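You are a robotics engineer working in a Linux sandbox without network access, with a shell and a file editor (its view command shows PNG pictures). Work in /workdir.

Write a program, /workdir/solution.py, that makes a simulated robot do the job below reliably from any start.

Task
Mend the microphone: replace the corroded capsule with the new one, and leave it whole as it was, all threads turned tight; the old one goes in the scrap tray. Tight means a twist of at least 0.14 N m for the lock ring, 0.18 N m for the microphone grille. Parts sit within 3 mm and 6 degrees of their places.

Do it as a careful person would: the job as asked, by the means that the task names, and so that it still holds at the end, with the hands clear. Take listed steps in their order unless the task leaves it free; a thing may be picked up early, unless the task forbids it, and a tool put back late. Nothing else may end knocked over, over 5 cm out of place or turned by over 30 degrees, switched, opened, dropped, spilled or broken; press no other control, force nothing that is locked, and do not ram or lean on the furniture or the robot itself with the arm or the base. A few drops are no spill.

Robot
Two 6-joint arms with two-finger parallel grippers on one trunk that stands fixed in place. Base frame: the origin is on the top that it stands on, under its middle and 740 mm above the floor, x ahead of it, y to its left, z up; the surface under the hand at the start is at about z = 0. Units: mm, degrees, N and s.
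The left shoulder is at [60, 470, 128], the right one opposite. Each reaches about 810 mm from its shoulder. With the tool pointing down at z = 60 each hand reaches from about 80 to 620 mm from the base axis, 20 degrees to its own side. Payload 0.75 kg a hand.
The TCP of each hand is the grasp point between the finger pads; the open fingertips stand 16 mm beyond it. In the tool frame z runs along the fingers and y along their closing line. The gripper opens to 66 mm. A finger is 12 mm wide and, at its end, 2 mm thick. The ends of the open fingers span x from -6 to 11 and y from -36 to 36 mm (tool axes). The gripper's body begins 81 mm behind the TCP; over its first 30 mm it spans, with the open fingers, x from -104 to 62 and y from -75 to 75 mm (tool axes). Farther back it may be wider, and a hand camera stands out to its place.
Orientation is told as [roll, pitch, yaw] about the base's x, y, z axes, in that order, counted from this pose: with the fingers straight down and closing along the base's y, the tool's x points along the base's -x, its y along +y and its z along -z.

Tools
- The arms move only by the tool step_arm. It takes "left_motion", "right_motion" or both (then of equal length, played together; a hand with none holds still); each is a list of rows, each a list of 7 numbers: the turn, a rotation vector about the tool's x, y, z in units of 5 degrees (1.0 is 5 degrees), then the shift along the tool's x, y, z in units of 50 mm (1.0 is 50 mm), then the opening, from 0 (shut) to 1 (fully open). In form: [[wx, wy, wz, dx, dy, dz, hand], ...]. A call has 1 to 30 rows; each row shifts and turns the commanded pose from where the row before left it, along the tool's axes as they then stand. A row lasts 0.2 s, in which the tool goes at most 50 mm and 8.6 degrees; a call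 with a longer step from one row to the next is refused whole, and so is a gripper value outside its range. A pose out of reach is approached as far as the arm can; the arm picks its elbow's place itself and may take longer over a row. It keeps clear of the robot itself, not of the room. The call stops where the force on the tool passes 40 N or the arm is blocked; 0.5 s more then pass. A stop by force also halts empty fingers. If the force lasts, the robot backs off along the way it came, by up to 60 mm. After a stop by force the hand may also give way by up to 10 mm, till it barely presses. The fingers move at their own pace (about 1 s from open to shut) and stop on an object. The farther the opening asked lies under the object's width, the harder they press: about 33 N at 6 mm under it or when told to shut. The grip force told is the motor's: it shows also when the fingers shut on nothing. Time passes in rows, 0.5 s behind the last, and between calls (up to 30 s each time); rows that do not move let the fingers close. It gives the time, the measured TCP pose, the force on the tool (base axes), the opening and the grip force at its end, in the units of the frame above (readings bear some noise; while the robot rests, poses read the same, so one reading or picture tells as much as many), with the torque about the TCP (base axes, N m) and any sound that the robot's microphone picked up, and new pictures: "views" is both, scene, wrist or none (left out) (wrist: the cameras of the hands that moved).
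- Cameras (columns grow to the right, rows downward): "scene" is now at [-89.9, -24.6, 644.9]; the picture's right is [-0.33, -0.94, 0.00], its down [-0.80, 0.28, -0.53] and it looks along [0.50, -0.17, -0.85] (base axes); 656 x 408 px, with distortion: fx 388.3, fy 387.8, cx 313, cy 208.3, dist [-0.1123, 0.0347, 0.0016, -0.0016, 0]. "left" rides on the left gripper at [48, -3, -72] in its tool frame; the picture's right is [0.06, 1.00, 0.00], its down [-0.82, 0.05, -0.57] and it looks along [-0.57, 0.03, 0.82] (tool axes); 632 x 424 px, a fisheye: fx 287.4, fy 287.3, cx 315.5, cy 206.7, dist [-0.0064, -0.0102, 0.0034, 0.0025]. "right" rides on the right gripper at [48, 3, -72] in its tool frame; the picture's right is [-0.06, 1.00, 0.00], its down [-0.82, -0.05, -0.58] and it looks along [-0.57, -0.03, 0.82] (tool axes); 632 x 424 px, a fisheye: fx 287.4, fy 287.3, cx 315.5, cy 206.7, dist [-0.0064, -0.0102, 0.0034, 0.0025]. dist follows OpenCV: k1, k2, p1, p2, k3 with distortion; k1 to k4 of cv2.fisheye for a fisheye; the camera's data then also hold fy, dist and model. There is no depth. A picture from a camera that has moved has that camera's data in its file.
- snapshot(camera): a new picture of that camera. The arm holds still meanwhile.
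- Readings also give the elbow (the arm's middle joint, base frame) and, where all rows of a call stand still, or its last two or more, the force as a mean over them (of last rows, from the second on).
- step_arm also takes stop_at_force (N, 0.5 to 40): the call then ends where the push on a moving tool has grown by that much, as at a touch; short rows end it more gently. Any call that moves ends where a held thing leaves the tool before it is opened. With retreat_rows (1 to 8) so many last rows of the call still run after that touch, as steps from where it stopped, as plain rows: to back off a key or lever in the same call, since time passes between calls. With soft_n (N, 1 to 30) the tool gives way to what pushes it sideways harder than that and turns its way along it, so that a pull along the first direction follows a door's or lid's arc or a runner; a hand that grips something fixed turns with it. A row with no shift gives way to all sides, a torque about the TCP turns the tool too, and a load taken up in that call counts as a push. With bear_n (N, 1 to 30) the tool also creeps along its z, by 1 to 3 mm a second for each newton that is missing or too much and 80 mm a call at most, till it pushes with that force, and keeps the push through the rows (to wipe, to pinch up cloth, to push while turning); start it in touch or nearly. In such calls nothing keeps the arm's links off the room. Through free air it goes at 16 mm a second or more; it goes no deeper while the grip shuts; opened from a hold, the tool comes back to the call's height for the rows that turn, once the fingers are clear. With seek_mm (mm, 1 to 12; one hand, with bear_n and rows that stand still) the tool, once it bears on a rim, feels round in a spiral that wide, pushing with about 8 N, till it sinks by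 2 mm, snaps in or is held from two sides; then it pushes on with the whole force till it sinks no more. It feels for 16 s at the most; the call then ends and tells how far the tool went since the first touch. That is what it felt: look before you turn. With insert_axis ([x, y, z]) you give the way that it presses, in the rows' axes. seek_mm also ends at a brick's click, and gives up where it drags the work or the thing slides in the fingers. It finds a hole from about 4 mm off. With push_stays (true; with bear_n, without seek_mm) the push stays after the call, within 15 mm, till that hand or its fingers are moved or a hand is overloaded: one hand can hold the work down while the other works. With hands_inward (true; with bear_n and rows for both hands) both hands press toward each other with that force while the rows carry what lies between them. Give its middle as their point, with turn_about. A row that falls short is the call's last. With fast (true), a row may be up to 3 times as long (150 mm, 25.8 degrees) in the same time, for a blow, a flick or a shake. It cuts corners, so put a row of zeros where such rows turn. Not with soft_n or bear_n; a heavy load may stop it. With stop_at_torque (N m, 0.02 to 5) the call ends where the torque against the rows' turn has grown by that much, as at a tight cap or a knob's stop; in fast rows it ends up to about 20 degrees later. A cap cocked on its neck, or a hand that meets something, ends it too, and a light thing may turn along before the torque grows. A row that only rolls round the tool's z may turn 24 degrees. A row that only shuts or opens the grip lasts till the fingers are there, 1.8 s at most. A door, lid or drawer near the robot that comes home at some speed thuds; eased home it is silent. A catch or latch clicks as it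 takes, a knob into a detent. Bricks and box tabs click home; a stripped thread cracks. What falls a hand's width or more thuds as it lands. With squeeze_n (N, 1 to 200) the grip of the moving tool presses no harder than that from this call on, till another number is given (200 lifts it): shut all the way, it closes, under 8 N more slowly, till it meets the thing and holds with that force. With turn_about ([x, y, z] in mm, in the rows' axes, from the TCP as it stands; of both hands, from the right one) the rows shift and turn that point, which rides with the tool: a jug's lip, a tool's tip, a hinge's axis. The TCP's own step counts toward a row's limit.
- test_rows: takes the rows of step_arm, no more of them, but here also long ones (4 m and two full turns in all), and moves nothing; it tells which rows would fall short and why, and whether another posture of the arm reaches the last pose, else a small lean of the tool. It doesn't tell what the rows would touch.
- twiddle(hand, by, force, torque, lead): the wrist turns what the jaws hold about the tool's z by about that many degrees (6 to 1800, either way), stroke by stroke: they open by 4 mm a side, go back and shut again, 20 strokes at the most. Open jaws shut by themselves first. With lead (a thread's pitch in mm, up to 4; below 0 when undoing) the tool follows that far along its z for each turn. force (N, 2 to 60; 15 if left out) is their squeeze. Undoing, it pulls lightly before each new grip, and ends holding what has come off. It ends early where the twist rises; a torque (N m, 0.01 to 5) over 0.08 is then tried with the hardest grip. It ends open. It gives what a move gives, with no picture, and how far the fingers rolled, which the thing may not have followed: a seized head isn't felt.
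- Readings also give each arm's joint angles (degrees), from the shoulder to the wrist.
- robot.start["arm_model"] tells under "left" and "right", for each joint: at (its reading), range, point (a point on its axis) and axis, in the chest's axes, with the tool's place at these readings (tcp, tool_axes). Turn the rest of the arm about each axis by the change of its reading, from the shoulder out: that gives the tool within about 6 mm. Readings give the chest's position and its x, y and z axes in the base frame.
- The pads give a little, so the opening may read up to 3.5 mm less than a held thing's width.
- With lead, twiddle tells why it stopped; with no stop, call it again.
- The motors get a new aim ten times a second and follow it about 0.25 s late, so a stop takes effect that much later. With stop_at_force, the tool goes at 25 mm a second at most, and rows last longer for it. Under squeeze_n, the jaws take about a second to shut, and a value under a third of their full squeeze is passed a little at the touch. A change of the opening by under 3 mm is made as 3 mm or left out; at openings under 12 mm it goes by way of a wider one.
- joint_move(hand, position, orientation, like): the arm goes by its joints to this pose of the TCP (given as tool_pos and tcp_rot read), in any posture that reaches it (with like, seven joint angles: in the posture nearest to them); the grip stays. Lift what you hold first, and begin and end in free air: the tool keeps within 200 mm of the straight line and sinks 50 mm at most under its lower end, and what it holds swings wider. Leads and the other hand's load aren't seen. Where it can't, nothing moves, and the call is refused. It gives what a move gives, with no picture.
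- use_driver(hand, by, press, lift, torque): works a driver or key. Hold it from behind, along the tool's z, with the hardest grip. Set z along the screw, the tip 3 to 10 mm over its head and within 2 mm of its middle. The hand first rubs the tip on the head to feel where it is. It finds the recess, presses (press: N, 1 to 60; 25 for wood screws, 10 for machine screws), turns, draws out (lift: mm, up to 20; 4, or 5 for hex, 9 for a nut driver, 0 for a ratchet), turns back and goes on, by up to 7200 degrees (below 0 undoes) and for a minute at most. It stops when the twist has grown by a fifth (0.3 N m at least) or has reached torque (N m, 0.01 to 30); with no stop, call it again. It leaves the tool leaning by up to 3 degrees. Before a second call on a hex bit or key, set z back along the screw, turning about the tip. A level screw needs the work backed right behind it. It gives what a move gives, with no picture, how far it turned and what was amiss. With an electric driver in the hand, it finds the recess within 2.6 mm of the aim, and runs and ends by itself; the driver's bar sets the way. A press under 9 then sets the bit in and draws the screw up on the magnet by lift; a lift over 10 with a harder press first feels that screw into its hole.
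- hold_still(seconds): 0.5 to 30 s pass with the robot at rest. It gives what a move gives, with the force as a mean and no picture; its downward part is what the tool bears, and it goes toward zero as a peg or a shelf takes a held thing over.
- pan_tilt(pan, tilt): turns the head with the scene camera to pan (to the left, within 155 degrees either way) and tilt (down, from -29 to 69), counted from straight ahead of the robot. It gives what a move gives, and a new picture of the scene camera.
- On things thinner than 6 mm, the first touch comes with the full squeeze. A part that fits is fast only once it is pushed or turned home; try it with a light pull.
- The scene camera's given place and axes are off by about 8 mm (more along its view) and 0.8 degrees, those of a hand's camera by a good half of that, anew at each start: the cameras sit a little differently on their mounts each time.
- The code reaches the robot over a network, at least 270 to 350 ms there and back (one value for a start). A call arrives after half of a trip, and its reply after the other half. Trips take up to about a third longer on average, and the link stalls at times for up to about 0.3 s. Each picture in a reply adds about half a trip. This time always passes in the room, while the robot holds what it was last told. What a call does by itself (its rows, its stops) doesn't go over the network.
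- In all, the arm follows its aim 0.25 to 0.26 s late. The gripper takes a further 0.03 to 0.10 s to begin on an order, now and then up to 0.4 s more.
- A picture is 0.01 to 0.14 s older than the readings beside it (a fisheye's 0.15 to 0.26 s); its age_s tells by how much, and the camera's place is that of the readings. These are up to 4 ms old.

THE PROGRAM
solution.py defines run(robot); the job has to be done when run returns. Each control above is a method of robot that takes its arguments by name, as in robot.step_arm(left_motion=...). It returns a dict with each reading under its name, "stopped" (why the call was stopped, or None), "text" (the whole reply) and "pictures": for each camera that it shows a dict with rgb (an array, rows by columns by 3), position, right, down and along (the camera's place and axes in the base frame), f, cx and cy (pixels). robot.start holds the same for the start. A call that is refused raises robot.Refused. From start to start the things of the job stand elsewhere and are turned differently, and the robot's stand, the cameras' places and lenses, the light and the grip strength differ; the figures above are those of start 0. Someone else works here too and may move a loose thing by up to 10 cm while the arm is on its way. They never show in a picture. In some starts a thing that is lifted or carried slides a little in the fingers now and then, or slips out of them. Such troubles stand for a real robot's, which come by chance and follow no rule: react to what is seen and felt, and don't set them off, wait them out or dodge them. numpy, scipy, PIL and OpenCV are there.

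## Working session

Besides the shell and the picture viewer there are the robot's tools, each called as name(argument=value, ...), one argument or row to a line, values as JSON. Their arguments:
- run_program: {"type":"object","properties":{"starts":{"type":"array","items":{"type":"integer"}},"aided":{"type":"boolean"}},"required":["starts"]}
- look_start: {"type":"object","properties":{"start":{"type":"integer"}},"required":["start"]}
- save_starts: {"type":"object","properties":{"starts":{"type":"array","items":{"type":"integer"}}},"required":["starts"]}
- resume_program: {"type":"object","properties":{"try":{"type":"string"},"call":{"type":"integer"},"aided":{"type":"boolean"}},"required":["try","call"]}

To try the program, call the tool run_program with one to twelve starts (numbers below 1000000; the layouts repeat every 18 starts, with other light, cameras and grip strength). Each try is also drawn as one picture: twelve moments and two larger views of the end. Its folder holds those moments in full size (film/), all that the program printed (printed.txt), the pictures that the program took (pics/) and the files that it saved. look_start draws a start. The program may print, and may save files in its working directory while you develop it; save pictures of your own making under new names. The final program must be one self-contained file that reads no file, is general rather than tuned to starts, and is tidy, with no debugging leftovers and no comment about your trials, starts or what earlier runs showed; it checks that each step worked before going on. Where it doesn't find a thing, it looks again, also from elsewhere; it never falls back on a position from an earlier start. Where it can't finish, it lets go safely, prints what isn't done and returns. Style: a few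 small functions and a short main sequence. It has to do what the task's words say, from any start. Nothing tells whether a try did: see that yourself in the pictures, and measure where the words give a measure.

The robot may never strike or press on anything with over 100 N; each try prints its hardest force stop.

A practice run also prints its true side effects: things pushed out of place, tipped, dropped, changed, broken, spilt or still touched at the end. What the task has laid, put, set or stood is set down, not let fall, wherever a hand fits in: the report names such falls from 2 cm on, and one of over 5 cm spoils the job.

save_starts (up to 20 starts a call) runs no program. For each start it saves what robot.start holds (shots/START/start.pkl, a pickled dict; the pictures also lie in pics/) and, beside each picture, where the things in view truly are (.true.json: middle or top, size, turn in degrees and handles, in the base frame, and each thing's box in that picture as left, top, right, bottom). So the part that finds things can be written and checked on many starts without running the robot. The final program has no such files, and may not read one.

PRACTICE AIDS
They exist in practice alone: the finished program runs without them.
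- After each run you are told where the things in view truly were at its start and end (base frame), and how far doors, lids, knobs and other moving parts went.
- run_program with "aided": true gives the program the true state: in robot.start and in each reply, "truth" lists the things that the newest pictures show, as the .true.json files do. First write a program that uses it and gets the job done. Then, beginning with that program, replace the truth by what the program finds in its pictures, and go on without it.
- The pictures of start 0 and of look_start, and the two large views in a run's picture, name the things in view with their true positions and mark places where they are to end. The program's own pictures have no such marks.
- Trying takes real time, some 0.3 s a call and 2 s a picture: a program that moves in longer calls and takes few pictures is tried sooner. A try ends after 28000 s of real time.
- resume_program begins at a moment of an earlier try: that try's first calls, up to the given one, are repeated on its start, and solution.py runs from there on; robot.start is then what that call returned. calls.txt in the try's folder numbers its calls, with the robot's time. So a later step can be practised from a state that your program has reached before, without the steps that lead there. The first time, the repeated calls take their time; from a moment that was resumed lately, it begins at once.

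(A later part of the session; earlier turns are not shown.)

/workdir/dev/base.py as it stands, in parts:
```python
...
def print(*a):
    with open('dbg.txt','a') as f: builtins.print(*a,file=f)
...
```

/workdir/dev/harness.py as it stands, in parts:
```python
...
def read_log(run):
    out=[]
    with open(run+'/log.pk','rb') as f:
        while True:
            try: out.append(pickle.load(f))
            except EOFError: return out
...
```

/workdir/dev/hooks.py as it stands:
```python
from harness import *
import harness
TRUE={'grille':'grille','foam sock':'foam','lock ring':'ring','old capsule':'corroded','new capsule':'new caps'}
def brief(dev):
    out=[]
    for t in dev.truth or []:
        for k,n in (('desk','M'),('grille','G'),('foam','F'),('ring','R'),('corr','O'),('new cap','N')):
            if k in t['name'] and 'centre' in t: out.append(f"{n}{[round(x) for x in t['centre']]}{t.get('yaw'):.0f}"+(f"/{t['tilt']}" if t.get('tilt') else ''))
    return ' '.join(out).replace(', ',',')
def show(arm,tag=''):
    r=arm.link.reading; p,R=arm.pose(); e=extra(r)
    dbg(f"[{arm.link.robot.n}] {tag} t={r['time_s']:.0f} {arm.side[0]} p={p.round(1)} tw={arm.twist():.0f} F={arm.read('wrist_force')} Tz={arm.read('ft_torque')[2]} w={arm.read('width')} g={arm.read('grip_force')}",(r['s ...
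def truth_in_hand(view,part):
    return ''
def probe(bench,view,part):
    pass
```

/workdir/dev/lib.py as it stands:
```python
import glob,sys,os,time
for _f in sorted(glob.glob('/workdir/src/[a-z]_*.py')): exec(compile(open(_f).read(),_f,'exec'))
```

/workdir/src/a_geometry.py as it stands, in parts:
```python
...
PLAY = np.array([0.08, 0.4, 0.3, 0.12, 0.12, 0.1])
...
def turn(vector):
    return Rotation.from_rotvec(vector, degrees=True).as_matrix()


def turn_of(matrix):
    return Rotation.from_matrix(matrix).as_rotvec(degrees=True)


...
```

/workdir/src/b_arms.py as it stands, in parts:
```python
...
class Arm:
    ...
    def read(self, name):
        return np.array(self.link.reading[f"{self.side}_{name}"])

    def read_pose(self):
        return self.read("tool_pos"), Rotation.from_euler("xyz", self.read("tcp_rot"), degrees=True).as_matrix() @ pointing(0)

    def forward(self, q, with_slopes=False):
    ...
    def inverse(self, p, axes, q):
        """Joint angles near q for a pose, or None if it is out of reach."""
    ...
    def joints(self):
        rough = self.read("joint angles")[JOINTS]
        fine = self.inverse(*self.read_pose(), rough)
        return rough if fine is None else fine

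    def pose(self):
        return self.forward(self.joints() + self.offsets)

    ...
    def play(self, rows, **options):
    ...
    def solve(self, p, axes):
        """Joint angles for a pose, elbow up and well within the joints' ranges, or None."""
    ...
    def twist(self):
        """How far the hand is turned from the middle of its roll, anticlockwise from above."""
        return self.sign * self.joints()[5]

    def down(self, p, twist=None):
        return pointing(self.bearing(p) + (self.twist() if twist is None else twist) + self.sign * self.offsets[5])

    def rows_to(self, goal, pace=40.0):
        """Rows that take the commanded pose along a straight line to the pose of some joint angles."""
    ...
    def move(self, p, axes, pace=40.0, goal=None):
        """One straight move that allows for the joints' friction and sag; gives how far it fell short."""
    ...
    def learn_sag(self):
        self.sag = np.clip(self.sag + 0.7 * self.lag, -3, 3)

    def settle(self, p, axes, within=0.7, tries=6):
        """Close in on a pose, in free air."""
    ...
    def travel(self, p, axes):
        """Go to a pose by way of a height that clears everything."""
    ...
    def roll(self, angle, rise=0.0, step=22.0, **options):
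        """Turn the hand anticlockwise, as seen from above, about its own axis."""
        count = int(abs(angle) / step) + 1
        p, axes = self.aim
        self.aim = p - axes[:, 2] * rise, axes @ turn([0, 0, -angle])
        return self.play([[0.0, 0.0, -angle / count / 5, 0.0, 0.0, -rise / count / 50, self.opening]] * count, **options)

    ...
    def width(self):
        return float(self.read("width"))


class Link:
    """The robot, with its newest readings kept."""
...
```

```bash
cd /workdir; grep -v '^      \[' runs/021_start0/dbg.txt | cut -c1-190 | awk '!/^   mic/ || NR%4==0'
```

```text
calibration (np.float64(0.18905393816261995), 6542)
fixtures [272.  -4.   0.] 0.8782034 [ 224. -192.    0.] 0.8438455
CARRY grille right 0 [272.  -4. 100.] [0. 0. 1.] -> [148. -84.   0.] [0. 0. 1.]
   mic [271.6   -4.48] moved [-0.4  -0.48] 0.72
   probe grille likeness 0.65 best 0.74 at -6 | z fit 0.4 0.5 | xyz 0.49 [-0.47 -0.42  1.39]
[36] closed on grille t=75 r p=[271.3  -6.3 133. ] tw=-165 F=[4.1 8.7 1.7] Tz=-0.01 w=50.9 g=17.9  
[37] unscrewed t=80 r p=[275.2 -11.7 134.8] tw=164 F=[ 0.1 -0.6  0.2] Tz=-0.02 w=49.4 g=18.8  
[46] closed on grille t=94 r p=[277.3 -13.4 136.4] tw=-165 F=[-1.3 -2.1  1.5] Tz=-0.02 w=49.8 g=19.1  
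[47] unscrewed t=100 r p=[274.  -13.2 137. ] tw=165 F=[-0.9 -3.   4.1] Tz=-0.05 w=49.8 g=19.2  
   mic [274.95 -12.73] moved [-2.75 -0.33] 0.57
[51] closed on grille t=109 r p=[275.  -12.6 137.3] tw=-165 F=[-1.8 -4.5 -0.5] Tz=-0.04 w=49.8 g=17.5  
[52] unscrewed t=114 r p=[273.7 -12.5 138. ] tw=165 F=[-1.6  1.   2.7] Tz=-0.04 w=49.8 g=17.6  
[60] closed on grille t=127 r p=[274.  -12.5 139.8] tw=-164 F=[ 0.8 -1.7 -0.4] Tz=-0.02 w=49.8 g=18.7  
[61] unscrewed t=132 r p=[273.7 -11.9 142.8] tw=165 F=[ 0.2 -1.2 -1.3] Tz=-0.01 w=49.8 g=18.5  
[63] pulled, foot at -1.4 t=135 r p=[273.3 -12.  160.3] tw=166 F=[-2.  -4.5 -2.8] Tz=-0.01 w=49.8 g=18.7  
   in hand grille 0.42 shift [0.92 0.42 3.73] pitch 5.6 ('true-tcp', array([ 2.85, -1.15, -2.71]), 0)
[69] entry t=147 r p=[148.6 -84.7  45.8] tw=13 F=[-0.3  0.3  3.2] Tz=-0.04 w=49.8 g=18.7  
[71] down True t=150 r p=[148.2 -83.   37.5] tw=13 F=[0.5 0.2 2.4] Tz=-0.05 w=49.8 g=18.2  
[72] put t=151 r p=[148.1 -83.2  37.1] tw=13 F=[-0.6 -0.4 13.8] Tz=-0.05 w=49.8 g=18.4  
   part grille likeness 0.58 [146.6 -84.    0. ] [0. 0. 1.] moved [-1.4  0. ]
      edges 0.59 [148.3  -82.83   0.  ]
CARRY foam sock right 0 [274.27 -12.71 126.  ] [0. 0. 1.] -> [  96. -168.    0.] [0. 0. 1.]
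   probe foam sock likeness 0.79 best 0.83 at -3 | z fit 0.73 -1.1 | xyz 0.98 [ 0.79  0.36 -2.65]
[87] closed on foam sock t=173 r p=[274.6 -11.8 152.8] tw=-5 F=[ 0.7  0.5 -0.3] Tz=-0.01 w=34.2 g=3.5  
   in hand foam sock 0.8 shift [-0.21  0.05  1.19] pitch -0.9 ('true-tcp', array([  3.37,  -2.35, -10.88]), 0)
   in hand foam sock 0.76 shift [-0.31  0.08  1.1 ] pitch -1.2 ('true-tcp', array([  1.99,  -0.36, -11.15]), 0)
[96] entry t=186 r p=[  96.4 -169.3   36. ] tw=-3 F=[0.5 0.8 2.6] Tz=0.0 w=34.2 g=3.7  
[97] down True t=187 r p=[  97.  -167.2   30.2] tw=-3 F=[-0.2  1.1  2.7] Tz=-0.06 w=34.2 g=3.7  
[98] put t=188 r p=[  97.1 -167.6   26.3] tw=-3 F=[0.3 0.  6. ] Tz=-0.05 w=34.2 g=3.5  
   part foam sock likeness 0.85 [  96.  -169.4    0. ] [0. 0. 1.] moved [ 0.  -1.4]
      edges 0.95 [  96.84 -168.11    0.  ]
CARRY lock ring right 0 [274.2  -11.65 111.5 ] [0. 0. 1.] -> [ 300. -300.    0.] [0. 0. 1.]
   probe lock ring likeness 0.9 best 0.9 at -1 | z fit 0.6 -0.5 | xyz 0.63 [-0.05  0.23 -0.82]
[115] closed on lock ring t=213 r p=[274.1 -11.5 131.5] tw=-165 F=[ 1.4  1.7 -1.1] Tz=0.01 w=37.6 g=22.8  
[116] unscrewed t=219 r p=[274.4 -12.  132.8] tw=164 F=[2.5 6.2 0.4] Tz=-0.03 w=35.0 g=22.0  
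[125] closed on lock ring t=233 r p=[273.5 -12.5 133. ] tw=-164 F=[-0.9 -2.7 -0.2] Tz=0.05 w=36.9 g=22.0  
[126] unscrewed t=238 r p=[275.  -10.3 133.6] tw=165 F=[-0.1  1.4  0. ] Tz=-0.06 w=35.0 g=23.7  
[130] closed on lock ring t=247 r p=[273.8 -12.5 132.1] tw=-165 F=[-3.1 -5.2 -1.3] Tz=-0.02 w=37.6 g=22.2  
[131] unscrewed t=252 r p=[273.8 -12.1 132.7] tw=165 F=[-1.8 -3.7  3.2] Tz=-0.03 w=37.6 g=22.1  
   mic [274.08 -12.99] moved [ 0.22 -0.11] 0.57
[140] closed on lock ring t=266 r p=[274.  -12.5 133.4] tw=-165 F=[-1.7 -4.2 -3. ] Tz=0.04 w=37.2 g=21.6  
[141] unscrewed t=272 r p=[272.9 -12.2 136.4] tw=165 F=[ 2.2  3.  -0.9] Tz=0.0 w=36.1 g=18.4  
[143] pulled, foot at -1.4 t=274 r p=[272.9 -13.1 147.9] tw=165 F=[ 0.7  1.4 -3.1] Tz=0.01 w=36.1 g=18.4  
   in hand lock ring 0.86 shift [-2.89 -0.11  1.47] pitch 0.2 ('true-tcp', array([  3.49,   0.09, -12.16]), 0)
[151] entry t=290 r p=[ 300.1 -300.    30.7] tw=5 F=[ 0.1 -0.2  2.5] Tz=-0.06 w=35.3 g=25.5  
[153] down True t=292 r p=[ 300.2 -299.9   20.5] tw=5 F=[-0.2  0.6  2.1] Tz=-0.01 w=35.3 g=25.3  
[154] put t=293 r p=[ 300.3 -300.    19.6] tw=5 F=[-2.6 -0.9 12.2] Tz=-0.04 w=35.3 g=25.5  
   part lock ring likeness 0.99 [ 304.2 -298.6    0. ] [0. 0. 1.] moved [4.2 1.4]
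      edges 0.81 [ 302.05 -298.3     0.  ]
CARRY old capsule right 0 [274.08 -12.99 109.  ] [0. 0. 1.] -> [ 224. -192.    4.] [0. 0. 1.]
   probe old capsule likeness 0.19 best 0.27 at -2 | z fit 0.65 -1.0 | xyz 0.73 [-0.   -0.54  0.42]
[165] closed on old capsule t=311 r p=[272.1 -13.  145.1] tw=-5 F=[ 0.3  1.1 -0.8] Tz=0.02 w=20.5 g=19.2  
   in hand old capsule 0.58 shift [ 6.58  0.62 -5.62] pitch 2.6 ('true-tcp', array([  3.77,  -0.91, -18.18]), 0)
   in hand old capsule 0.68 shift [ 7.1   0.56 -5.96] pitch 3.1 ('true-tcp', array([  2.47,  -0.3 , -17.65]), 1)
[174] entry t=323 r p=[ 224.9 -193.7   49.9] tw=1 F=[ 0.9 -0.3  2.1] Tz=-0.01 w=20.5 g=18.9  
[175] down True t=324 r p=[ 224.4 -193.7   41.8] tw=1 F=[ 0.5 -0.2  2.6] Tz=0.01 w=20.5 g=19.6  
[176] put t=325 r p=[ 224.6 -193.6   40.1] tw=1 F=[-3.6 -5.8  7.9] Tz=-0.02 w=20.5 g=19.1  
   part old capsule likeness 0.37 [ 224.  -193.4    4. ] [0. 0. 1.] moved [ 0.  -1.4]
      edges 0.78 [ 224.62 -192.9     4.  ]
   inspect new capsule [ 92. 116.   0.] -> 0.45 [ 87. 112.  -1.] [0. 0. 1.]
CARRY new capsule left 0 [ 87. 112.  -1.] [0. 0. 1.] -> [272.32 -12.13 109.  ] [0. 0. 1.]
   part new capsule likeness 0.51 [ 87.  110.6  -1. ] [0. 0. 1.] moved [ 0.  -1.4]
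      edges 1.0 [ 87.54 111.55  -1.  ]
[200] closed on new capsule t=371 l p=[ 88.5 112.2  34.6] tw=32 F=[-0.1 -1.   3.8] Tz=0.0 w=20.5 g=19.4  
   in hand new capsule 0.89 shift [-1.3   0.85  0.38] pitch -0.8 ('true-tcp', array([  3.46,   1.85, -16.61]), 1)
SETBACK a place is out of reach
[201] setback t=372 l p=[ 88.5 112.2  34.6] tw=32 F=[-0.6 -0.1  5.7] Tz=-0.01 w=20.5 g=18.7  
fixtures [272. -12.   0.] 0.7938174 [ 228. -196.    0.] 0.8189718
   blob [ 92. 112.   0.] 0.75090724
   inspect new capsule [ 92. 112.   0.] -> 0.46 [ 88. 113.  -3.] [0. 0. 1.]
CARRY new capsule left 0 [ 88. 113.  -3.] [0. 0. 1.] -> [272. -12. 109.] [0. 0. 1.]
   part new capsule likeness 0.48 [ 88.  111.6  -3. ] [0. 0. 1.] moved [ 0.  -1.4]
      edges 0.98 [ 89.34 112.23  -3.  ]
[232] closed on new capsule t=435 l p=[ 89.3 113.1  32.7] tw=33 F=[ 0.5 -4.2  0.6] Tz=0.0 w=20.5 g=17.7  
   in hand new capsule 0.87 shift [-0.29  0.89 -1.6 ] pitch -0.7 ('true-tcp', array([  3.63,   1.82, -14.89]), 1)
   in hand new capsule 0.92 shift [-0.28  0.84 -1.68] pitch -0.7 ('true-tcp', array([  2.75,   1.  , -14.52]), 1)
[240] entry t=447 l p=[272.2 -14.1 160.5] tw=4 F=[  4.3 -11.8   2.3] Tz=0.05 w=20.5 g=18.4  
[242] down True t=449 l p=[273.8 -14.3 147.4] tw=4 F=[  4.4 -12.8   2. ] Tz=0.04 w=20.5 g=18.2  
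[243] put t=450 l p=[272.8 -13.7 143.3] tw=4 F=[  4.1 -10.3   0.3] Tz=-0.03 w=20.5 g=18.3  
   probe new capsule likeness 0.31 best 0.31 at 0 | z fit 1.0 2.5 | xyz 0.98 [-0.49  0.71  4.88]
CARRY lock ring right 0 [ 302.05 -298.3     0.  ] [0. 0. 1.] -> [272.81 -13.83 114.7 ] [0. 0. 1.]
   part lock ring likeness 1.03 [ 303.45 -296.9     0.  ] [0. 0. 1.] moved [1.4 1.4]
      edges 0.71 [ 302.05 -298.42    0.  ]
[254] closed on lock ring t=468 r p=[ 301.8 -298.4   18. ] tw=5 F=[-0.8  0.5  7.9] Tz=-0.07 w=35.3 g=22.1  
   in hand lock ring 0.92 shift [-0.54  0.01  0.97] pitch 0.1 ('true-tcp', array([  2.18,  -1.64, -10.99]), 0)
   in hand lock ring 0.84 shift [-0.58  0.02  0.85] pitch 0.2 ('true-tcp', array([  3.42,  -1.61, -10.5 ]), 1)
[265] entry t=483 r p=[272.4 -12.8 170.4] tw=-5 F=[-1.6 -3.6 -0.2] Tz=0.02 w=35.0 g=20.8  
[270] down True t=489 r p=[271.7 -12.8 133.3] tw=-5 F=[2.1 4.3 2. ] Tz=0.03 w=35.0 g=21.2  
[271] put t=490 r p=[272.4 -12.7 132.1] tw=-5 F=[-1.5 -3.8  1.8] Tz=0.0 w=35.0 g=20.7  
[279] closed on lock ring t=502 r p=[271.8 -13.7 133.7] tw=160 F=[ 0.5  2.8 -0.1] Tz=-0.02 w=37.2 g=21.5  
[280] screwed t=509 r p=[272.2 -12.6 133.1] tw=-160 F=[ 1.5  3.3 -0.2] Tz=0.08 w=35.7 g=25.1  
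[284] closed on lock ring t=518 r p=[271.4 -14.  133.5] tw=159 F=[ 3.9  7.7 -0.3] Tz=0.0 w=35.0 g=22.0  
[285] screwed t=524 r p=[269.  -14.5 132.7] tw=-160 F=[-5.1 -6.3 -0.1] Tz=0.02 w=35.0 g=22.4  
   mic [268.98 -14.39] moved [-3.09 -0.43] 0.72
[291] closed on lock ring t=536 r p=[267.7 -14.9 131.7] tw=159 F=[ 0.6 -0.2  0.5] Tz=-0.03 w=35.0 g=21.7  
[292] screwed t=543 r p=[272.  -19.8 131.5] tw=-160 F=[-2.5 -8.6  1. ] Tz=0.04 w=35.0 g=21.0  
[298] closed on lock ring t=554 r p=[270.8 -19.6 130.4] tw=159 F=[ 2.7  6.6 -0.1] Tz=-0.01 w=35.7 g=22.5  
[299] screwed t=559 r p=[271.7 -20.  130.2] tw=-37 F=[1.6 2.2 1.9] Tz=-0.26 w=35.0 g=20.7 stopped in row 20 (right hand): the torque grew by the amoun 
[300] tighten 0.16 t=560 r p=[271.7 -20.1 130.2] tw=-37 F=[-2.4 -4.   0.5] Tz=0.18 w=35.0 g=20.6  
[301] tighten 0.28 t=561 r p=[271.7 -20.1 130.2] tw=-39 F=[1.8 2.1 2.7] Tz=0.3 w=35.0 g=20.7  
[302] tighten 0.35 t=562 r p=[271.8 -20.1 130.2] tw=-42 F=[2.  1.7 2.5] Tz=0.37 w=35.0 g=20.8  
   probe lock ring likeness 0.99 best 0.99 at -6 | z fit 0.68 0.1 | xyz 0.69 [ 0.25  0.29 -1.03]
CARRY foam sock right 0 [  96.84 -168.11    0.  ] [0. 0. 1.] -> [270.83 -20.51 126.  ] [0. 0. 1.]
   part foam sock likeness -0.18 [  89.84 -154.11    0.  ] [0. 0. 1.] moved [-7. 14.]
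      edges 0.0 [  89.84 -154.11    0.  ]
SETBACK the foam sock isn't where it was
[308] setback t=572 r p=[ 100.2 -171.    92.3] tw=-3 F=[ 0.1 -1.   1.5] Tz=-0.02 w=55.1 g=0.0  
fixtures [272. -20.   0.] 0.8101275 [ 224. -196.    0.] 0.8161639
   blob [  84. -112.    0.] 0.73813605
   inspect foam sock [  84. -112.    0.] -> 0.9 [  85.  -111.    26.5] [ 0.  0. -1.]
END calls 326 sim 608.9 cpu 20
```

```bash
cd /workdir; cut -c1-200 runs/021_start4/dbg.txt | head -30
```

```text
calibration (np.float64(0.2207648239241633), 3700)
fixtures [212. -60.   0.] 0.8806911 [ 224. -228.    0.] 0.6502741
CARRY grille right 0 [212. -60. 100.] [0. 0. 1.] -> [ 108. -164.    0.] [0. 0. 1.]
      [21] 028_right M[218,-63,60]-99 N[123,104,12]-102/96 G[218,-63,134]-99
   mic [210.15 -61.09] moved [-1.85 -1.09] 0.69
   probe grille likeness 0.64 best 0.7 at -6 | z fit 0.41 0.6 | xyz 0.5 [-0.63 -0.97  2.03]
SETBACK the hand met something on its way to the grille
[26] setback t=65 r p=[209.9 -60.3 172.9] tw=1 F=[0.4 1.  2.6] Tz=-0.01 w=66.0 g=0.0  
      [27] 035_right M[218,-63,60]-99 N[123,104,12]-102/96 G[218,-63,134]-99
fixtures [208. -60.   0.] 0.7044904 [ 220. -232.    0.] 0.64211595
   blob [184. -60.   0.] 0.44644544
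   blob [ 136. -396.    0.] 0.36214694
      [40] 052_right M[218,-63,60]-99 N[123,104,12]-102/96 G[218,-63,134]-99
      [44] 057_right M[218,-63,60]-99 N[123,104,12]-102/96 G[218,-63,134]-99
      [48] 062_right M[218,-63,60]-99 N[123,104,12]-102/96 G[218,-63,134]-99
   inspect grille [ 136. -396.    0.] -> 0.18 [ 108.26 -379.48   24.3 ] [ 0.37 -0.93  0.  ]
CARRY grille right 45 [ 108.26 -379.48   24.3 ] [ 0.37 -0.93  0.  ] -> [  92. -208.    0.] [0. 0. 1.]
      [52] 067_right M[218,-63,60]-99 N[123,104,12]-102/96 G[218,-63,134]-99
   part grille likeness 0.0 [  94.26 -393.48   24.3 ] [ 0.37 -0.93  0.  ] moved [-14. -14.]
SETBACK the grille isn't where it was
[52] setback t=120 r p=[ 120.7 -407.   201. ] tw=140 F=[ 0.7 -0.3  3.1] Tz=0.03 w=66.0 g=0.1  
      [53] 068_right M[218,-63,60]-99 N[123,104,12]-102/96 G[218,-63,134]-99
fixtures [208. -60.   0.] 0.74478686 [ 220. -236.    0.] 0.6598206
   blob [180. -64.   0.] 0.42382675
   blob [ 32. 360.   0.] 0.3863059
      [67] 086_left M[218,-63,60]-99 N[123,104,12]-102/96 G[218,-63,134]-99
      [71] 091_left M[218,-63,60]-99 N[123,104,12]-102/96 G[218,-63,134]-99
      [75] 096_left M[218,-63,60]-99 N[123,104,12]-102/96 G[218,-63,134]-99
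   inspect grille [ 32. 360.   0.] -> 0.44 [  8.33 379.73  22.3 ] [ 0.99 -0.14  0.  ]
CARRY grille left 45 [  8.33 379.73  22.3 ] [ 0.99 -0.14  0.  ] -> [ 92. 220.   0.] [0. 0. 1.]
```

```bash
cd /workdir; for r in 021_start0 021_start4; do ls -l --time-style=full-iso runs/$r/pics | awk '{print $7,$9}' | sort | sed -n '2p;$p'; done; cat > dev/joints.py <<'E'
import sys; sys.path.insert(0,'/workdir/dev')
from off import *
def trace(run,side):
    log=read_log('/workdir/runs/'+run)
    class Rb: start=fat(log[0][2])
    link=Link(Rb); a=Arm(link,side); p,R=a.aim; out=[]
    for i,(n,k,r) in enumerate(log[1:],1):
        if 'left_tool_pos' not in r: continue
        link.reading=r
        rows=k.get(side+'_motion')
        if rows is None: continue
        for row in rows:
            p=p+R@np.array(row[3:6])*50; R=R@turn(np.array(row[:3])*5)
        if r['stopped']: p,R=a.read_pose()
        q=a.joints(); c=a.inverse(p,R,q)
        out.append((i,q,q if c is None else c,a.read('wrist_force'),a.read_pose()[0],a.width(),len(rows),r['time_s']))
    return out
if __name__=='__main__':
    T=trace(sys.argv[1],sys.argv[2]); q0=None
    for i,q,c,F,p,w,n,t in T:
        if q0 is not None and any(int(a)<=i<=int(b) for a,b in (x.split('-') for x in sys.argv[3:])): print(i,n,'dq',(q-q0)[:5],'cmd-q',c-q,'F',F,p,w)
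        q0=q
E
python3 dev/joints.py 021_start0 right 22-47 284-292
```

```text
00:00:00.000000000 000_left.json
00:00:00.000000000 367_right.png
00:00:00.000000000 000_left.json
00:00:00.000000000 137_right.png
22 1 dq [ 0.02  0.05  4.17 -0.06 -3.42] cmd-q [ 0.03 -1.65  1.07  0.29 -0.8   0.12] F [ 5.2 10.9  2.3] [276.   -4.  183.6] 66.1
23 1 dq [-0.03 -1.    1.02  0.15 -0.71] cmd-q [ 0.06 -1.57  0.74  0.28 -0.55  0.02] F [ 4.5 11.5  3.2] [275.2  -5.1 187.3] 66.1
24 1 dq [ 0.07 -0.07 -0.05 -0.2   0.1 ] cmd-q [ 0.03 -1.72  0.42  0.36 -0.43  0.15] F [ 2.3  5.7 -1.2] [275.1  -5.4 188.2] 66.1
25 2 dq [ 0.01 -0.59  3.05  0.02 -2.66] cmd-q [-0.04 -1.78  1.02  0.6  -0.79  0.11] F [ 5.8 12.   2.6] [275.   -5.3 177.6] 66.1
26 2 dq [-0.06 -0.24  2.59  0.11 -2.45] cmd-q [-0.01 -1.86  1.07  0.62 -0.71  0.13] F [ 5.7 11.6  3.1] [275.3  -5.  166.2] 66.1
27 2 dq [ 0.03 -0.18  2.27  0.   -2.09] cmd-q [ 0.01 -1.89  1.15  0.61 -0.74  0.16] F [ 5.8 11.1  1.9] [275.   -5.1 155.9] 66.1
28 2 dq [ 0.01 -0.32  2.84 -0.01 -2.42] cmd-q [-0.02 -1.42  0.46  0.66 -0.4   0.13] F [ 4.8 10.3  1.5] [274.3  -6.5 143.9] 66.1
29 2 dq [-0.02 -0.07  1.29  0.15 -1.91] cmd-q [-0.02 -0.49  0.63  0.57 -0.26  0.14] F [0.3 0.5 0.7] [274.8  -4.6 137.8] 66.1
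30 1 dq [ 0.02  0.04 -0.07  0.28  0.35] cmd-q [-0.03 -0.54  0.71  0.29 -0.62  0.14] F [-2.1 -3.6 -0.7] [273.4  -5.  137.8] 66.1
31 8 dq [-0.01 -0.06  0.68 -0.05 -0.57] cmd-q [-0.03 -0.52  0.1   0.35 -0.17  0.16] F [-0.8 -1.1 -1.1] [273.3  -5.7 134.8] 66.1
32 1 dq [ 0.01 -0.01 -0.02 -0.    0.03] cmd-q [-0.04 -0.51  0.12  0.35 -0.2   0.15] F [-0.8 -1.2 -2.2] [273.2  -5.7 135. ] 66.1
33 1 dq [ 0.    0.03  0.32 -0.01  0.07] cmd-q [-0.09 -1.01  0.37  0.12 -0.23  0.05] F [4.1 8.8 0.6] [272.6  -7.  133.1] 66.1
34 1 dq [-0.02 -0.01 -0.43 -0.12  0.09] cmd-q [-0.1  -1.09  0.12  0.04 -0.4   0.02] F [-1.  -0.3 -2.6] [273.7  -6.1 135.4] 66.1
35 1 dq [ 0.01 -0.09  0.46 -0.32 -0.35] cmd-q [-0.12 -0.98  0.42  0.24 -0.22 -0.02] F [0.9 4.6 0.6] [274.4  -7.  133.8] 66.1
36 1 dq [-0.   -0.02  0.12  0.   -0.11] cmd-q [-0.11 -0.97  0.3   0.24 -0.11  0.08] F [4.1 8.7 1.7] [274.4  -7.1 133.3] 50.9
37 23 dq [-0.54 -0.15 -0.09 -0.3   1.03] cmd-q [ 0.44 -0.85  0.17  0.51 -0.9  -0.58] F [ 0.1 -0.6  0.2] [278.3 -12.5 135.1] 49.4
38 1 dq [ 0.33 -0.06  0.1   0.11 -0.39] cmd-q [ 0.1  -0.79  0.07  0.4  -0.51  0.09] F [ 0.6  1.  -0.2] [275.7 -10.2 135.1] 66.1
39 16 dq [ 0.02 -0.02 -0.17  0.14 -0.06] cmd-q [ 0.08 -0.76  0.24  0.29 -0.45  0.49] F [1.2 2.1 0. ] [275.5  -9.2 136.2] 66.1
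40 1 dq [-0.   -0.   -0.03  0.    0.04] cmd-q [ 0.08 -0.76  0.27  0.29 -0.48  0.49] F [ 1.8  2.9 -0.6] [275.5  -9.2 136.4] 66.1
41 1 dq [-0.86 -0.63  1.01  0.12 -0.45] cmd-q [-0.12 -1.18  0.35  0.51 -0.41  0.2 ] F [4.1 8.3 1.2] [281.  -14.4 136.7] 66.1
42 1 dq [ 0.01 -0.03  0.03 -0.02 -0.32] cmd-q [ 0.01 -0.21 -0.36  0.52 -0.14  0.37] F [ 0.2 -0.4 -0.8] [281.4 -13.5 136.8] 66.1
43 1 dq [ 0.01  0.05 -0.43 -0.    0.38] cmd-q [ 0.03 -0.11 -0.06  0.59 -0.17  0.  ] F [-1.6 -5.2 -2.6] [281.5 -13.2 138.6] 66.1
44 1 dq [-0.04  0.02  0.14  0.   -0.16] cmd-q [ 0.09 -0.01  0.59  0.66 -0.38 -0.04] F [1.  3.5 2.4] [281.8 -13.3 137.7] 66.1
45 1 dq [ 0.02 -0.03  0.24  0.4   0.21] cmd-q [ 0.14  0.12  0.4   0.32 -0.5   0.11] F [-3.3 -3.9 -0.6] [279.7 -14.1 136.7] 66.1
46 1 dq [-0.08  0.05 -0.09  0.    0.04] cmd-q [ 0.21  0.07  0.48  0.32 -0.54  0.09] F [-1.3 -2.1  1.5] [280.4 -14.2 136.7] 49.8
47 23 dq [ 0.37  0.09 -0.26 -0.06  0.65] cmd-q [-0.15 -0.04  0.52  0.36 -0.94 -0.28] F [-0.9 -3.   4.1] [277.1 -14.  137.3] 49.8
284 1 dq [ 0.   -0.11  0.13  0.06 -0.15] cmd-q [-0.2  -0.94 -0.04  0.32  0.09  0.21] F [ 3.9  7.7 -0.3] [274.5 -14.8 133.8] 35.0
285 30 dq [ 0.26 -0.06  0.26 -0.08  0.12] cmd-q [-0.47 -0.83 -0.01  0.42 -0.36  0.54] F [-5.1 -6.3 -0.1] [272.1 -15.3 133. ] 35.0
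286 1 dq [ 0.   -0.01  0.04  0.03 -0.12] cmd-q [-0.47 -0.82 -0.05  0.39 -0.24  0.54] F [0.6 3.7 0.6] [272.1 -15.  132.9] 52.1
287 15 dq [-0.25 -0.06  0.22 -0.06 -0.66] cmd-q [-0.21 -0.76 -0.26  0.42  0.42 -0.18] F [3.9 6.6 0.5] [274.9 -14.7 132.3] 52.1
288 1 dq [ 0.04 -0.05  0.09 -0.09 -0.  ] cmd-q [-0.25 -0.7  -0.35  0.52  0.42 -0.13] F [-0.6 -0.1 -0.5] [274.7 -15.  132.3] 52.1
289 1 dq [-0.01 -0.03  0.15  0.   -0.12] cmd-q [ 0.17 -0.54 -0.38  0.58  0.62  0.4 ] F [3.1 6.5 0.9] [274.7 -15.2 131.8] 52.1
290 1 dq [ 0.26  0.03 -0.05  0.08  0.52] cmd-q [ 0.06 -0.4  -0.63  0.59  0.65  0.12] F [ 0.6  0.7 -1.3] [271.7 -15.6 131.8] 52.1
291 1 dq [ 0.07 -0.04  0.02  0.04  0.11] cmd-q [-0.01 -0.36 -0.66  0.55  0.55  0.05] F [ 0.6 -0.2  0.5] [270.8 -15.7 132. ] 35.0
292 30 dq [-0.64  0.03 -0.02 -0.07  0.77] cmd-q [ 0.63 -0.35 -0.35  0.66 -0.55  0.68] F [-2.5 -8.6  1. ] [275.  -20.6 131.8] 35.0
```

```bash
cd /workdir; cat > solution.py <<'E'
import sys; sys.path.insert(0,'/workdir/dev')
from live import *
def run(robot):
    dev=Dev(robot); link=Link(dev); log=read_log('/workdir/runs/021_start0')
    link.reading=fat(log[0][2]); A=Arm(link,'right'); link.reading=robot.start; A.opening=0.0
    q0=A.joints()
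    for i in range(11):
        A.roll(30,.12,step=15.1,views='wrist')
        dbg(i,A.read_pose()[0],(A.joints()-q0)[:5],A.read('wrist_force'),A.read('ft_torque'),A.width(),brief(dev))
E
```

```text
(no output)
```

resume_program(
  try="021_start0",
  call=36,
  aided=true,
)

```text
start 0: the program ran to its end; ended at 91 s after 11 calls; force stops 0; side effects: mic grille is still touched; picture: runs/022_start0/film.png
truly, at the start (base frame, mm): desk microphone middle [275.0, -6.0, 60.0], turned -74.0 degrees; new capsule middle [91.0, 113.0, 18.0], turned -179.0 degrees; microphone grille middle [275.0, -6.0, 134.0], turned -74.0 degrees; scrap tray top [227.0, -196.0, 4.0], turned -104.0 degrees; scrap tray middle [227.0, -196.0, 15.0], turned -104.0 degrees; microphone leaflet middle [497.0, -13.0, 133.0], turned -95.0 degrees; microphone board middle [235.0, 220.0, 11.0], turned -90.0 degrees; blue plug middle [399.0, 296.0, 15.0], turned 49.0 degrees; blue plug middle [437.0, 296.0, 15.0], turned 42.0 degrees; teal t-shirt middle [472.0, -352.0, 44.0], its own corners (two of the hem, then the upper outer ends) [[378.0, -360.0, 4.0], [482.0, -334.0, 2.0], [391.0, -481.0, 12.0], [403.0, -293.0, 1.0]], the middle of its top edge [582.0, -384.0, 4.0], 12% lying open; red plug middle [471.0, 296.0, 15.0], turned 42.0 degrees; red plug middle [509.0, 296.0, 15.0], turned 76.0 degrees; orange plug middle [543.0, 296.0, 15.0], turned 54.0 degrees; blue patch lead middle [418.0, 393.0, 11.0]; short lead board middle [490.0, 360.0, 5.0], turned -90.0 degrees; orange plug middle [581.0, 296.0, 15.0], turned 153.0 degrees
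truly, at the end (base frame, mm): desk microphone middle [279.0, -12.0, 61.0], turned -61.0 degrees; new capsule middle [91.0, 113.0, 18.0], turned -179.0 degrees; microphone grille middle [279.0, -10.0, 136.0], turned -116.0 degrees; scrap tray top [227.0, -196.0, 4.0], turned -104.0 degrees; microphone leaflet middle [497.0, -13.0, 133.0], turned -95.0 degrees; scrap tray middle [227.0, -196.0, 15.0], turned -104.0 degrees; microphone board middle [235.0, 220.0, 11.0], turned -90.0 degrees; blue plug middle [399.0, 296.0, 15.0], turned 49.0 degrees; blue patch lead middle [418.0, 393.0, 11.0]; blue plug middle [437.0, 296.0, 15.0], turned 42.0 degrees; red plug middle [471.0, 296.0, 15.0], turned 42.0 degrees; red patch lead middle [490.0, 392.0, 11.0]; short lead board middle [490.0, 360.0, 5.0], turned -90.0 degrees; red plug middle [509.0, 296.0, 15.0], turned 76.0 degrees; teal t-shirt middle [472.0, -352.0, 44.0], its own corners (two of the hem, then the upper outer ends) [[378.0, -360.0, 4.0], [482.0, -334.0, 2.0], [391.0, -481.0, 12.0], [403.0, -293.0, 1.0]], the middle of its top edge [582.0, -384.0, 4.0], 12% lying open; orange plug middle [543.0, 296.0, 15.0], turned 54.0 degrees
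```

```bash
cd /workdir; cat runs/022_start0/dbg.txt | cut -c1-220
```

```text
0 [275.8  -8.8 133.4] [-0.18 -0.03  0.01 -0.09  0.32] [ 1.3  3.2 -0.4] [-0.24 -0.09 -0.18] 49.4 M[275,-6,60]-74 N[91,113,18]-179 G[275,-6,134]-56
1 [276.7  -8.1 133.5] [-0.21 -0.07  0.06 -0.17 -0.02] [ 1.8  2.8 -1.1] [ 0.14  0.06 -0.05] 49.4 M[275,-6,60]-74 N[91,113,18]-179 G[275,-6,135]-26
2 [277.4  -7.1 133.6] [-0.23 -0.1   0.1  -0.16 -0.4 ] [ 5.  11.4  0.4] [-0.2   0.11 -0.07] 49.4 M[275,-6,60]-74 N[91,113,18]-179 G[275,-7,135]4
3 [277.   -6.3 134. ] [-0.2  -0.11  0.04 -0.03 -0.48] [1.7 5.9 0.1] [ 0.28 -0.03 -0.04] 49.4 M[275,-7,61]-75/1 N[91,113,18]-179 G[274,-8,135]34/1
4 [276.1  -5.8 134.7] [-0.12 -0.12 -0.08  0.05 -0.36] [ 2.1  5.1 -0.5] [ 0.31 -0.08 -0.06] 49.4 M[275,-8,61]-75/1 N[91,113,18]-179 G[275,-9,135]64/1
5 [275.4  -5.9 134.8] [-0.05 -0.18  0.    0.03 -0.34] [ 1.2  3.9 -2.3] [ 0.37 -0.05 -0.01] 49.4 M[276,-8,61]-76/1 N[91,113,18]-179 G[275,-10,136]95/1
6 [270.3  -7.2 134.4] [ 0.37 -0.11 -0.04  0.13  0.66] [-1.7 -2.8 -3.6] [ 0.02 -0.14 -0.03] 49.4 M[271,-10,60]-69 N[91,113,18]-179 G[272,-11,135]125
7 [269.   -7.3 134.2] [ 0.52 -0.06 -0.09  0.06  0.89] [-4.6 -6.  -0.9] [ 0.33 -0.22 -0.06] 49.4 M[271,-10,60]-68 N[91,113,18]-179 G[272,-10,135]155
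8 [268.7  -8.4 134.5] [ 0.51 -0.21  0.11  0.04  0.98] [-2.3 -2.9  0.9] [ 0.   -0.03 -0.08] 49.4 M[272,-10,61]-68/1 N[91,113,18]-179 G[272,-9,136]-175/1
9 [272.2 -10.5 135. ] [ 0.06 -0.21  0.02 -0.01  1.2 ] [-1.3 -1.   0.3] [-0.09  0.12 -0.06] 49.4 M[275,-11,61]-65/1 N[91,113,18]-179 G[276,-10,136]-145/1
10 [276.3 -12.5 135.1] [-0.32 -0.22  0.02 -0.34  1.21] [-3.  -7.9 -0.2] [ 0.08  0.08 -0.09] 49.4 M[279,-12,61]-61/1 N[91,113,18]-179 G[279,-10,136]-116/1
```

```bash
cd /workdir/dev; cat > u4.py <<'E'
from joints import *
for run in sys.argv[1:]:
  for side in ('left','right'):
    T=trace(run,side); log=read_log('/workdir/runs/'+run)
    class Rb: start=fat(log[0][2])
    a=Arm(Link(Rb),side)
    q=np.array([t[1] for t in T]); lag=np.array([t[2]-t[1] for t in T])[1:]; dq=np.diff(q,axis=0); q=q[1:]; w=np.array([t[5] for t in T])[1:]
    S=np.array([a.forward(x,True)[2][2] for x in q]); R=np.array([a.forward(x)[1] for x in q]); H=np.array([a.forward(x,True)[2][3:] for x in q])
    print(run,side)
    for j in range(5):
        k=(abs(dq[:,j])>.8)&(abs(lag[:,j])<3)
        if k.sum()<8: continue
        off=np.cross(H[:,:,j],R[:,:,0])[:,2]
        X=np.c_[np.sign(dq[:,j]),np.ones(len(q)),S[:,j],off][k]
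        c=np.linalg.solve(X.T@X+.05*np.eye(4),X.T@lag[k,j]); print('   J',j,k.sum(),'d,const,grav,off',c,'res',(lag[k,j]-X@c).std().round(2),'raw',lag[k,j].std().round(2))
E
python3 u4.py 021_start0 021_start4 014_start2
```

```text
021_start0 left
   J 0 23 d,const,grav,off [ 0.   -0.03  0.    0.  ] res 0.21 raw 0.21
   J 1 46 d,const,grav,off [0.54 1.11 0.15 0.05] res 0.29 raw 0.6
   J 2 46 d,const,grav,off [ 0.41 -0.41 -0.01  0.13] res 0.36 raw 0.55
   J 3 15 d,const,grav,off [-0.1   0.23  0.41  0.15] res 0.15 raw 0.27
   J 4 54 d,const,grav,off [0.15 0.01 0.09 0.01] res 0.3 raw 0.34
021_start0 right
   J 0 32 d,const,grav,off [-0.08  0.26  0.    0.  ] res 0.49 raw 0.5
   J 1 65 d,const,grav,off [ 0.66  1.22  0.21 -0.03] res 0.47 raw 0.84
   J 2 100 d,const,grav,off [ 0.35 -0.63 -0.18  0.1 ] res 0.66 raw 0.76
   J 3 15 d,const,grav,off [-0.06  0.26  0.19  0.28] res 0.23 raw 0.3
   J 4 102 d,const,grav,off [ 0.19 -0.35  0.11 -0.04] res 0.56 raw 0.6
021_start4 left
   J 0 20 d,const,grav,off [ 0.05 -0.36  0.    0.  ] res 0.23 raw 0.24
   J 1 28 d,const,grav,off [0.46 0.92 0.21 0.06] res 0.48 raw 0.77
   J 2 27 d,const,grav,off [0.62 0.89 0.27 0.08] res 0.42 raw 0.77
   J 3 20 d,const,grav,off [ 0.6   0.41 -0.38  0.21] res 0.91 raw 1.06
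   J 4 23 d,const,grav,off [ 0.29  0.22  0.09 -0.28] res 0.14 raw 0.33
021_start4 right
   J 0 28 d,const,grav,off [0.09 0.   0.   0.  ] res 0.35 raw 0.36
   J 1 32 d,const,grav,off [ 0.27  0.34  0.23 -0.24] res 1.1 raw 1.22
   J 2 26 d,const,grav,off [ 0.47 -0.46 -0.02  0.22] res 0.23 raw 0.51
   J 3 23 d,const,grav,off [ 0.03  0.02 -0.05 -0.04] res 0.27 raw 0.27
   J 4 25 d,const,grav,off [ 0.23  0.27  0.09 -0.19] res 0.23 raw 0.36
014_start2 left
   J 0 22 d,const,grav,off [ 0.06 -0.08  0.    0.  ] res 0.31 raw 0.31
   J 1 58 d,const,grav,off [0.7  1.34 0.22 0.58] res 0.47 raw 0.88
   J 2 88 d,const,grav,off [ 0.48 -1.4  -0.32  0.12] res 0.67 raw 0.84
   J 3 10 d,const,grav,off [-0.03  0.19  0.22  0.22] res 0.21 raw 0.28
   J 4 98 d,const,grav,off [ 0.13 -0.64  0.38 -0.23] res 0.6 raw 0.64
014_start2 right
   J 0 11 d,const,grav,off [0.13 0.2  0.   0.  ] res 0.37 raw 0.39
   J 1 11 d,const,grav,off [0.4  0.39 0.06 0.36] res 0.22 raw 0.49
   J 2 11 d,const,grav,off [ 0.51 -0.29 -0.   -0.15] res 0.2 raw 0.54
   J 3 10 d,const,grav,off [ 0.08 -0.19 -0.11 -0.03] res 0.35 raw 0.35
   J 4 11 d,const,grav,off [0.25 0.2  0.11 0.16] res 0.24 raw 0.43
```

```bash
cd /workdir; sed -i 's/^PLAY = .*/PLAY = np.array([0.08, 0.55, 0.42, 0.12, 0.2, 0.1])/' src/a_geometry.py; cat > solution.py <<'E'
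import sys; sys.path.insert(0,'/workdir/dev')
from live import *
def fine(A,p,mode):
    now=A.joints(); at,_,S=A.forward(now+A.offsets,True)
    js=[0,4] if mode!=3 else [3,4]
    d=np.zeros(6); d[js]=np.linalg.solve(S[:2][:,js],(p-at)[:2]); goal=now+d
    if mode in (1,3):
        A.move(None,None,goal=goal) if 0 else None
        A.play(A.rows_to(goal+A.sag+PLAY*np.clip(d/.1,-1,1))); A.lag=goal-A.joints(); A.learn_sag()
    else:
        rows=[]
        for k in (1,-.75,.5,-.25,0): rows+=A.rows_to(goal+A.sag+k*np.array([.25,0,0,.45,.6,0])*np.sign(d+1e-9))
        A.play(rows); A.lag=goal-A.joints(); A.sag=A.sag+.9*A.lag*[1,0,0,1,1,1]
def run(robot):
    dev=Dev(robot); link=Link(dev); A=Arm(link,'right'); rng=np.random.default_rng(0)
    p=np.array([275,-20,215.]); A.travel(p,A.down(p,0)); A.settle(p,A.down(p,0),1.5); A.roll(165)
    for trial in range(24):
        mode=trial%4
        A.roll(-np.sign(A.twist())*165-A.twist()); g=p+rng.normal(0,.8,3); R=A.down(g); errs=[]
        for k in range(4):
            e=A.pose()[0]-g; errs.append(np.hypot(*e[:2]))
            if errs[-1]<.4: break
            if mode==0 or errs[-1]>3.5: A.move(g,R); A.learn_sag()
            else: fine(A,g,mode)
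        e=A.pose()[0]-g
        dbg(mode,np.array(errs),np.hypot(*e[:2]).round(2),'z',e[2].round(1),'tilt',turn_of(A.pose()[1]@R.T)[:2],link.reading['time_s'])
E
```

```text
(no output)
```

run_program(
  starts=[0,9],
  aided=true,
)

```text
start 0: the program crashed; ended at 74 s after 40 calls; force stops 1, the hardest at 40 N; side effects: none; picture: runs/023_start0/film.png
truly, at the start (base frame, mm): desk microphone middle [275.0, -6.0, 60.0], turned -74.0 degrees; new capsule middle [91.0, 113.0, 18.0], turned -179.0 degrees; microphone grille middle [275.0, -6.0, 134.0], turned -74.0 degrees; scrap tray top [227.0, -196.0, 4.0], turned -104.0 degrees; scrap tray middle [227.0, -196.0, 15.0], turned -104.0 degrees; microphone leaflet middle [497.0, -13.0, 133.0], turned -95.0 degrees; microphone board middle [235.0, 220.0, 11.0], turned -90.0 degrees; blue plug middle [399.0, 296.0, 15.0], turned 49.0 degrees; blue plug middle [437.0, 296.0, 15.0], turned 42.0 degrees; teal t-shirt middle [472.0, -352.0, 44.0], its own corners (two of the hem, then the upper outer ends) [[378.0, -360.0, 4.0], [482.0, -334.0, 2.0], [391.0, -481.0, 12.0], [403.0, -293.0, 1.0]], the middle of its top edge [582.0, -384.0, 4.0], 12% lying open; red plug middle [471.0, 296.0, 15.0], turned 42.0 degrees; red plug middle [509.0, 296.0, 15.0], turned 76.0 degrees; orange plug middle [543.0, 296.0, 15.0], turned 54.0 degrees; blue patch lead middle [418.0, 393.0, 11.0]; short lead board middle [490.0, 360.0, 5.0], turned -90.0 degrees; orange plug middle [581.0, 296.0, 15.0], turned 153.0 degrees
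truly, at the end (base frame, mm): desk microphone middle [275.0, -6.0, 60.0], turned -74.0 degrees; new capsule middle [91.0, 113.0, 18.0], turned -179.0 degrees; microphone grille middle [275.0, -6.0, 134.0], turned -74.0 degrees; scrap tray top [227.0, -196.0, 4.0], turned -104.0 degrees; microphone leaflet middle [497.0, -13.0, 133.0], turned -95.0 degrees; scrap tray middle [227.0, -196.0, 15.0], turned -104.0 degrees; microphone board middle [235.0, 220.0, 11.0], turned -90.0 degrees; blue plug middle [399.0, 296.0, 15.0], turned 49.0 degrees; blue plug middle [437.0, 296.0, 15.0], turned 42.0 degrees; red plug middle [471.0, 296.0, 15.0], turned 42.0 degrees; teal t-shirt middle [472.0, -352.0, 44.0], its own corners (two of the hem, then the upper outer ends) [[378.0, -360.0, 4.0], [482.0, -334.0, 2.0], [391.0, -481.0, 12.0], [403.0, -293.0, 1.0]], the middle of its top edge [582.0, -384.0, 4.0], 12% lying open; red plug middle [509.0, 296.0, 15.0], turned 76.0 degrees; orange plug middle [543.0, 296.0, 15.0], turned 54.0 degrees; blue patch lead middle [418.0, 393.0, 11.0]; short lead board middle [490.0, 360.0, 5.0], turned -90.0 degrees; orange plug middle [581.0, 296.0, 15.0], turned 153.0 degrees
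Traceback (most recent call last):
  File "solution.py", line 23, in run
    if mode==0 or errs[-1]>3.5: A.move(g,R); A.learn_sag()
                                ~~~~~~^^^^^
  File "/workdir/src/b_arms.py", line 133, in move
    raise Setback("a move was stopped: " + self.link.reading["stopped"])
live.Setback: a move was stopped: stopped in row 3 (right hand): the arm was blocked (hand on the other arm); the commanded pose is now the measured one

start 9: the program ran to its end; ended at 200 s after 108 calls; force stops 0; side effects: none; picture: runs/023_start9/film.png
truly, at the start (base frame, mm): desk microphone middle [152.0, -82.0, 60.0], turned -86.0 degrees; new capsule middle [117.0, 33.0, 18.0], turned -14.0 degrees; microphone grille middle [152.0, -82.0, 134.0], turned -86.0 degrees; scrap tray top [141.0, -234.0, 4.0], turned -97.0 degrees; blue patch lead middle [418.0, 343.0, 11.0]; red patch lead middle [490.0, 342.0, 11.0]; teal t-shirt middle [472.0, -402.0, 44.0], its own corners (two of the hem, then the upper outer ends) [[378.0, -410.0, 4.0], [482.0, -383.0, 2.0], [391.0, -531.0, 12.0], [403.0, -343.0, 1.0]], the middle of its top edge [582.0, -434.0, 4.0], 12% lying open; short lead board middle [490.0, 310.0, 5.0], turned -90.0 degrees; scrap tray middle [141.0, -234.0, 15.0], turned -97.0 degrees; orange patch lead middle [562.0, 343.0, 11.0]; blue plug middle [399.0, 246.0, 15.0], turned 49.0 degrees; blue plug middle [437.0, 246.0, 15.0], turned 42.0 degrees; red plug middle [471.0, 246.0, 15.0], turned 42.0 degrees; red plug middle [509.0, 246.0, 15.0], turned 76.0 degrees; orange plug middle [543.0, 246.0, 15.0], turned 54.0 degrees; orange plug middle [581.0, 246.0, 15.0], turned 153.0 degrees
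truly, at the end (base frame, mm): desk microphone middle [152.0, -82.0, 60.0], turned -86.0 degrees; new capsule middle [117.0, 33.0, 18.0], turned -14.0 degrees; microphone grille middle [152.0, -82.0, 134.0], turned -86.0 degrees; scrap tray top [141.0, -234.0, 4.0], turned -97.0 degrees; microphone leaflet middle [504.0, -80.0, 133.0], turned -86.0 degrees; microphone board middle [235.0, 170.0, 11.0], turned -90.0 degrees; blue patch lead middle [418.0, 343.0, 11.0]; red patch lead middle [490.0, 342.0, 11.0]; scrap tray middle [141.0, -234.0, 15.0], turned -97.0 degrees; short lead board middle [490.0, 310.0, 5.0], turned -90.0 degrees; orange patch lead middle [562.0, 343.0, 11.0]; blue plug middle [399.0, 246.0, 15.0], turned 49.0 degrees; blue plug middle [437.0, 246.0, 15.0], turned 42.0 degrees; red plug middle [471.0, 246.0, 15.0], turned 42.0 degrees; red plug middle [509.0, 246.0, 15.0], turned 76.0 degrees; orange plug middle [543.0, 246.0, 15.0], turned 54.0 degrees
```

```bash
cd /workdir; for s in 0 9; do sort -s -k1,1 runs/023_start$s/dbg.txt | cut -c1-220; done
```

```text
0 [48.9   7.51  2.02  2.01] 0.22 z -5.9 tilt [-0.49  0.12] 19.1
0 [3.5  2.26 0.85 0.22] 0.22 z 0.3 tilt [ 0.1  -0.02] 50.2
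1 [0.52 0.45 0.49 0.32] 0.32 z 6.5 tilt [ 0.02 -0.28] 26.4
1 [4.05 1.42 0.78 0.34] 0.34 z 1.5 tilt [ 0.8 -0.3] 57.5
2 [1.24 1.28 1.23 0.98] 1.2 z 0.8 tilt [-0.29 -0.46] 37.8
2 [1.29 0.85 0.71 1.38] 1.04 z 9.7 tilt [ 1.86 -0.95] 68.8
3 [1.31 0.35] 0.35 z -2.9 tilt [-0.59  0.24] 43.0
0 [0.89 0.44 0.49 0.31] 0.31 z -0.0 tilt [0. 0.] 15.2
0 [1.29 0.28] 0.28 z -0.6 tilt [-0.08  0.12] 45.2
0 [1.89 1.01 0.86 0.69] 0.42 z -0.7 tilt [0.02 0.1 ] 80.8
0 [1.07 1.02 1.58 0.94] 0.43 z 3.7 tilt [ 0.28 -0.15] 116.2
0 [1.36 0.2 ] 0.2 z 1.5 tilt [0. 0.] 147.3
0 [1.86 1.7  0.08] 0.08 z -2.4 tilt [-0.28  0.15] 173.6
1 [1.15 1.12 1.2  0.35] 0.35 z -4.1 tilt [-0.49 -0.1 ] 22.1
1 [1.94 1.45 0.71 0.62] 0.57 z -4.9 tilt [-0.23  0.19] 53.2
1 [2.05 0.6  1.08 0.91] 0.81 z 0.1 tilt [-0.65  0.17] 88.8
1 [1.74 1.71 0.43 0.36] 0.36 z 8.4 tilt [ 0.52 -0.32] 123.2
1 [2.89 1.7  0.87 1.01] 1.5 z -3.6 tilt [-0.64  0.02] 155.9
1 [2.24 1.2  1.22 0.8 ] 0.82 z 0.7 tilt [ 0.66 -0.3 ] 181.6
2 [1.24 0.85 0.78 1.29] 0.35 z 1.1 tilt [ 0.17 -0.74] 33.4
2 [2.87 1.02 0.6  0.68] 0.6 z 1.4 tilt [ 0.81 -0.04] 64.6
2 [1.47 1.17 1.05 0.59] 1.65 z -13.6 tilt [-1.75  0.42] 100.0
2 [1.69 1.2  0.93 1.16] 1.35 z 12.0 tilt [ 1.27 -0.84] 134.3
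2 [1.67 0.29] 0.29 z -2.7 tilt [-0.99  0.17] 161.6
2 [4.05 2.94 0.53 1.77] 0.46 z 7.8 tilt [ 0.65 -0.32] 192.2
3 [2.37 1.31 1.08 0.33] 0.33 z 1.6 tilt [-0.12 -0.29] 40.4
3 [1.18 1.28 0.74 0.95] 1.9 z 3.4 tilt [ 0.29 -0.12] 72.8
3 [2.01 1.   0.77 0.91] 0.83 z -14.5 tilt [-1.28  0.05] 108.1
3 [2.15 1.   1.11 1.38] 0.14 z 7.7 tilt [ 1.   -0.07] 142.4
3 [1.74 0.6  0.26] 0.26 z -2.6 tilt [-1.39 -0.38] 167.5
3 [3.28 1.21 0.66 0.9 ] 1.42 z 10.4 tilt [1.05 0.15] 200.1
```

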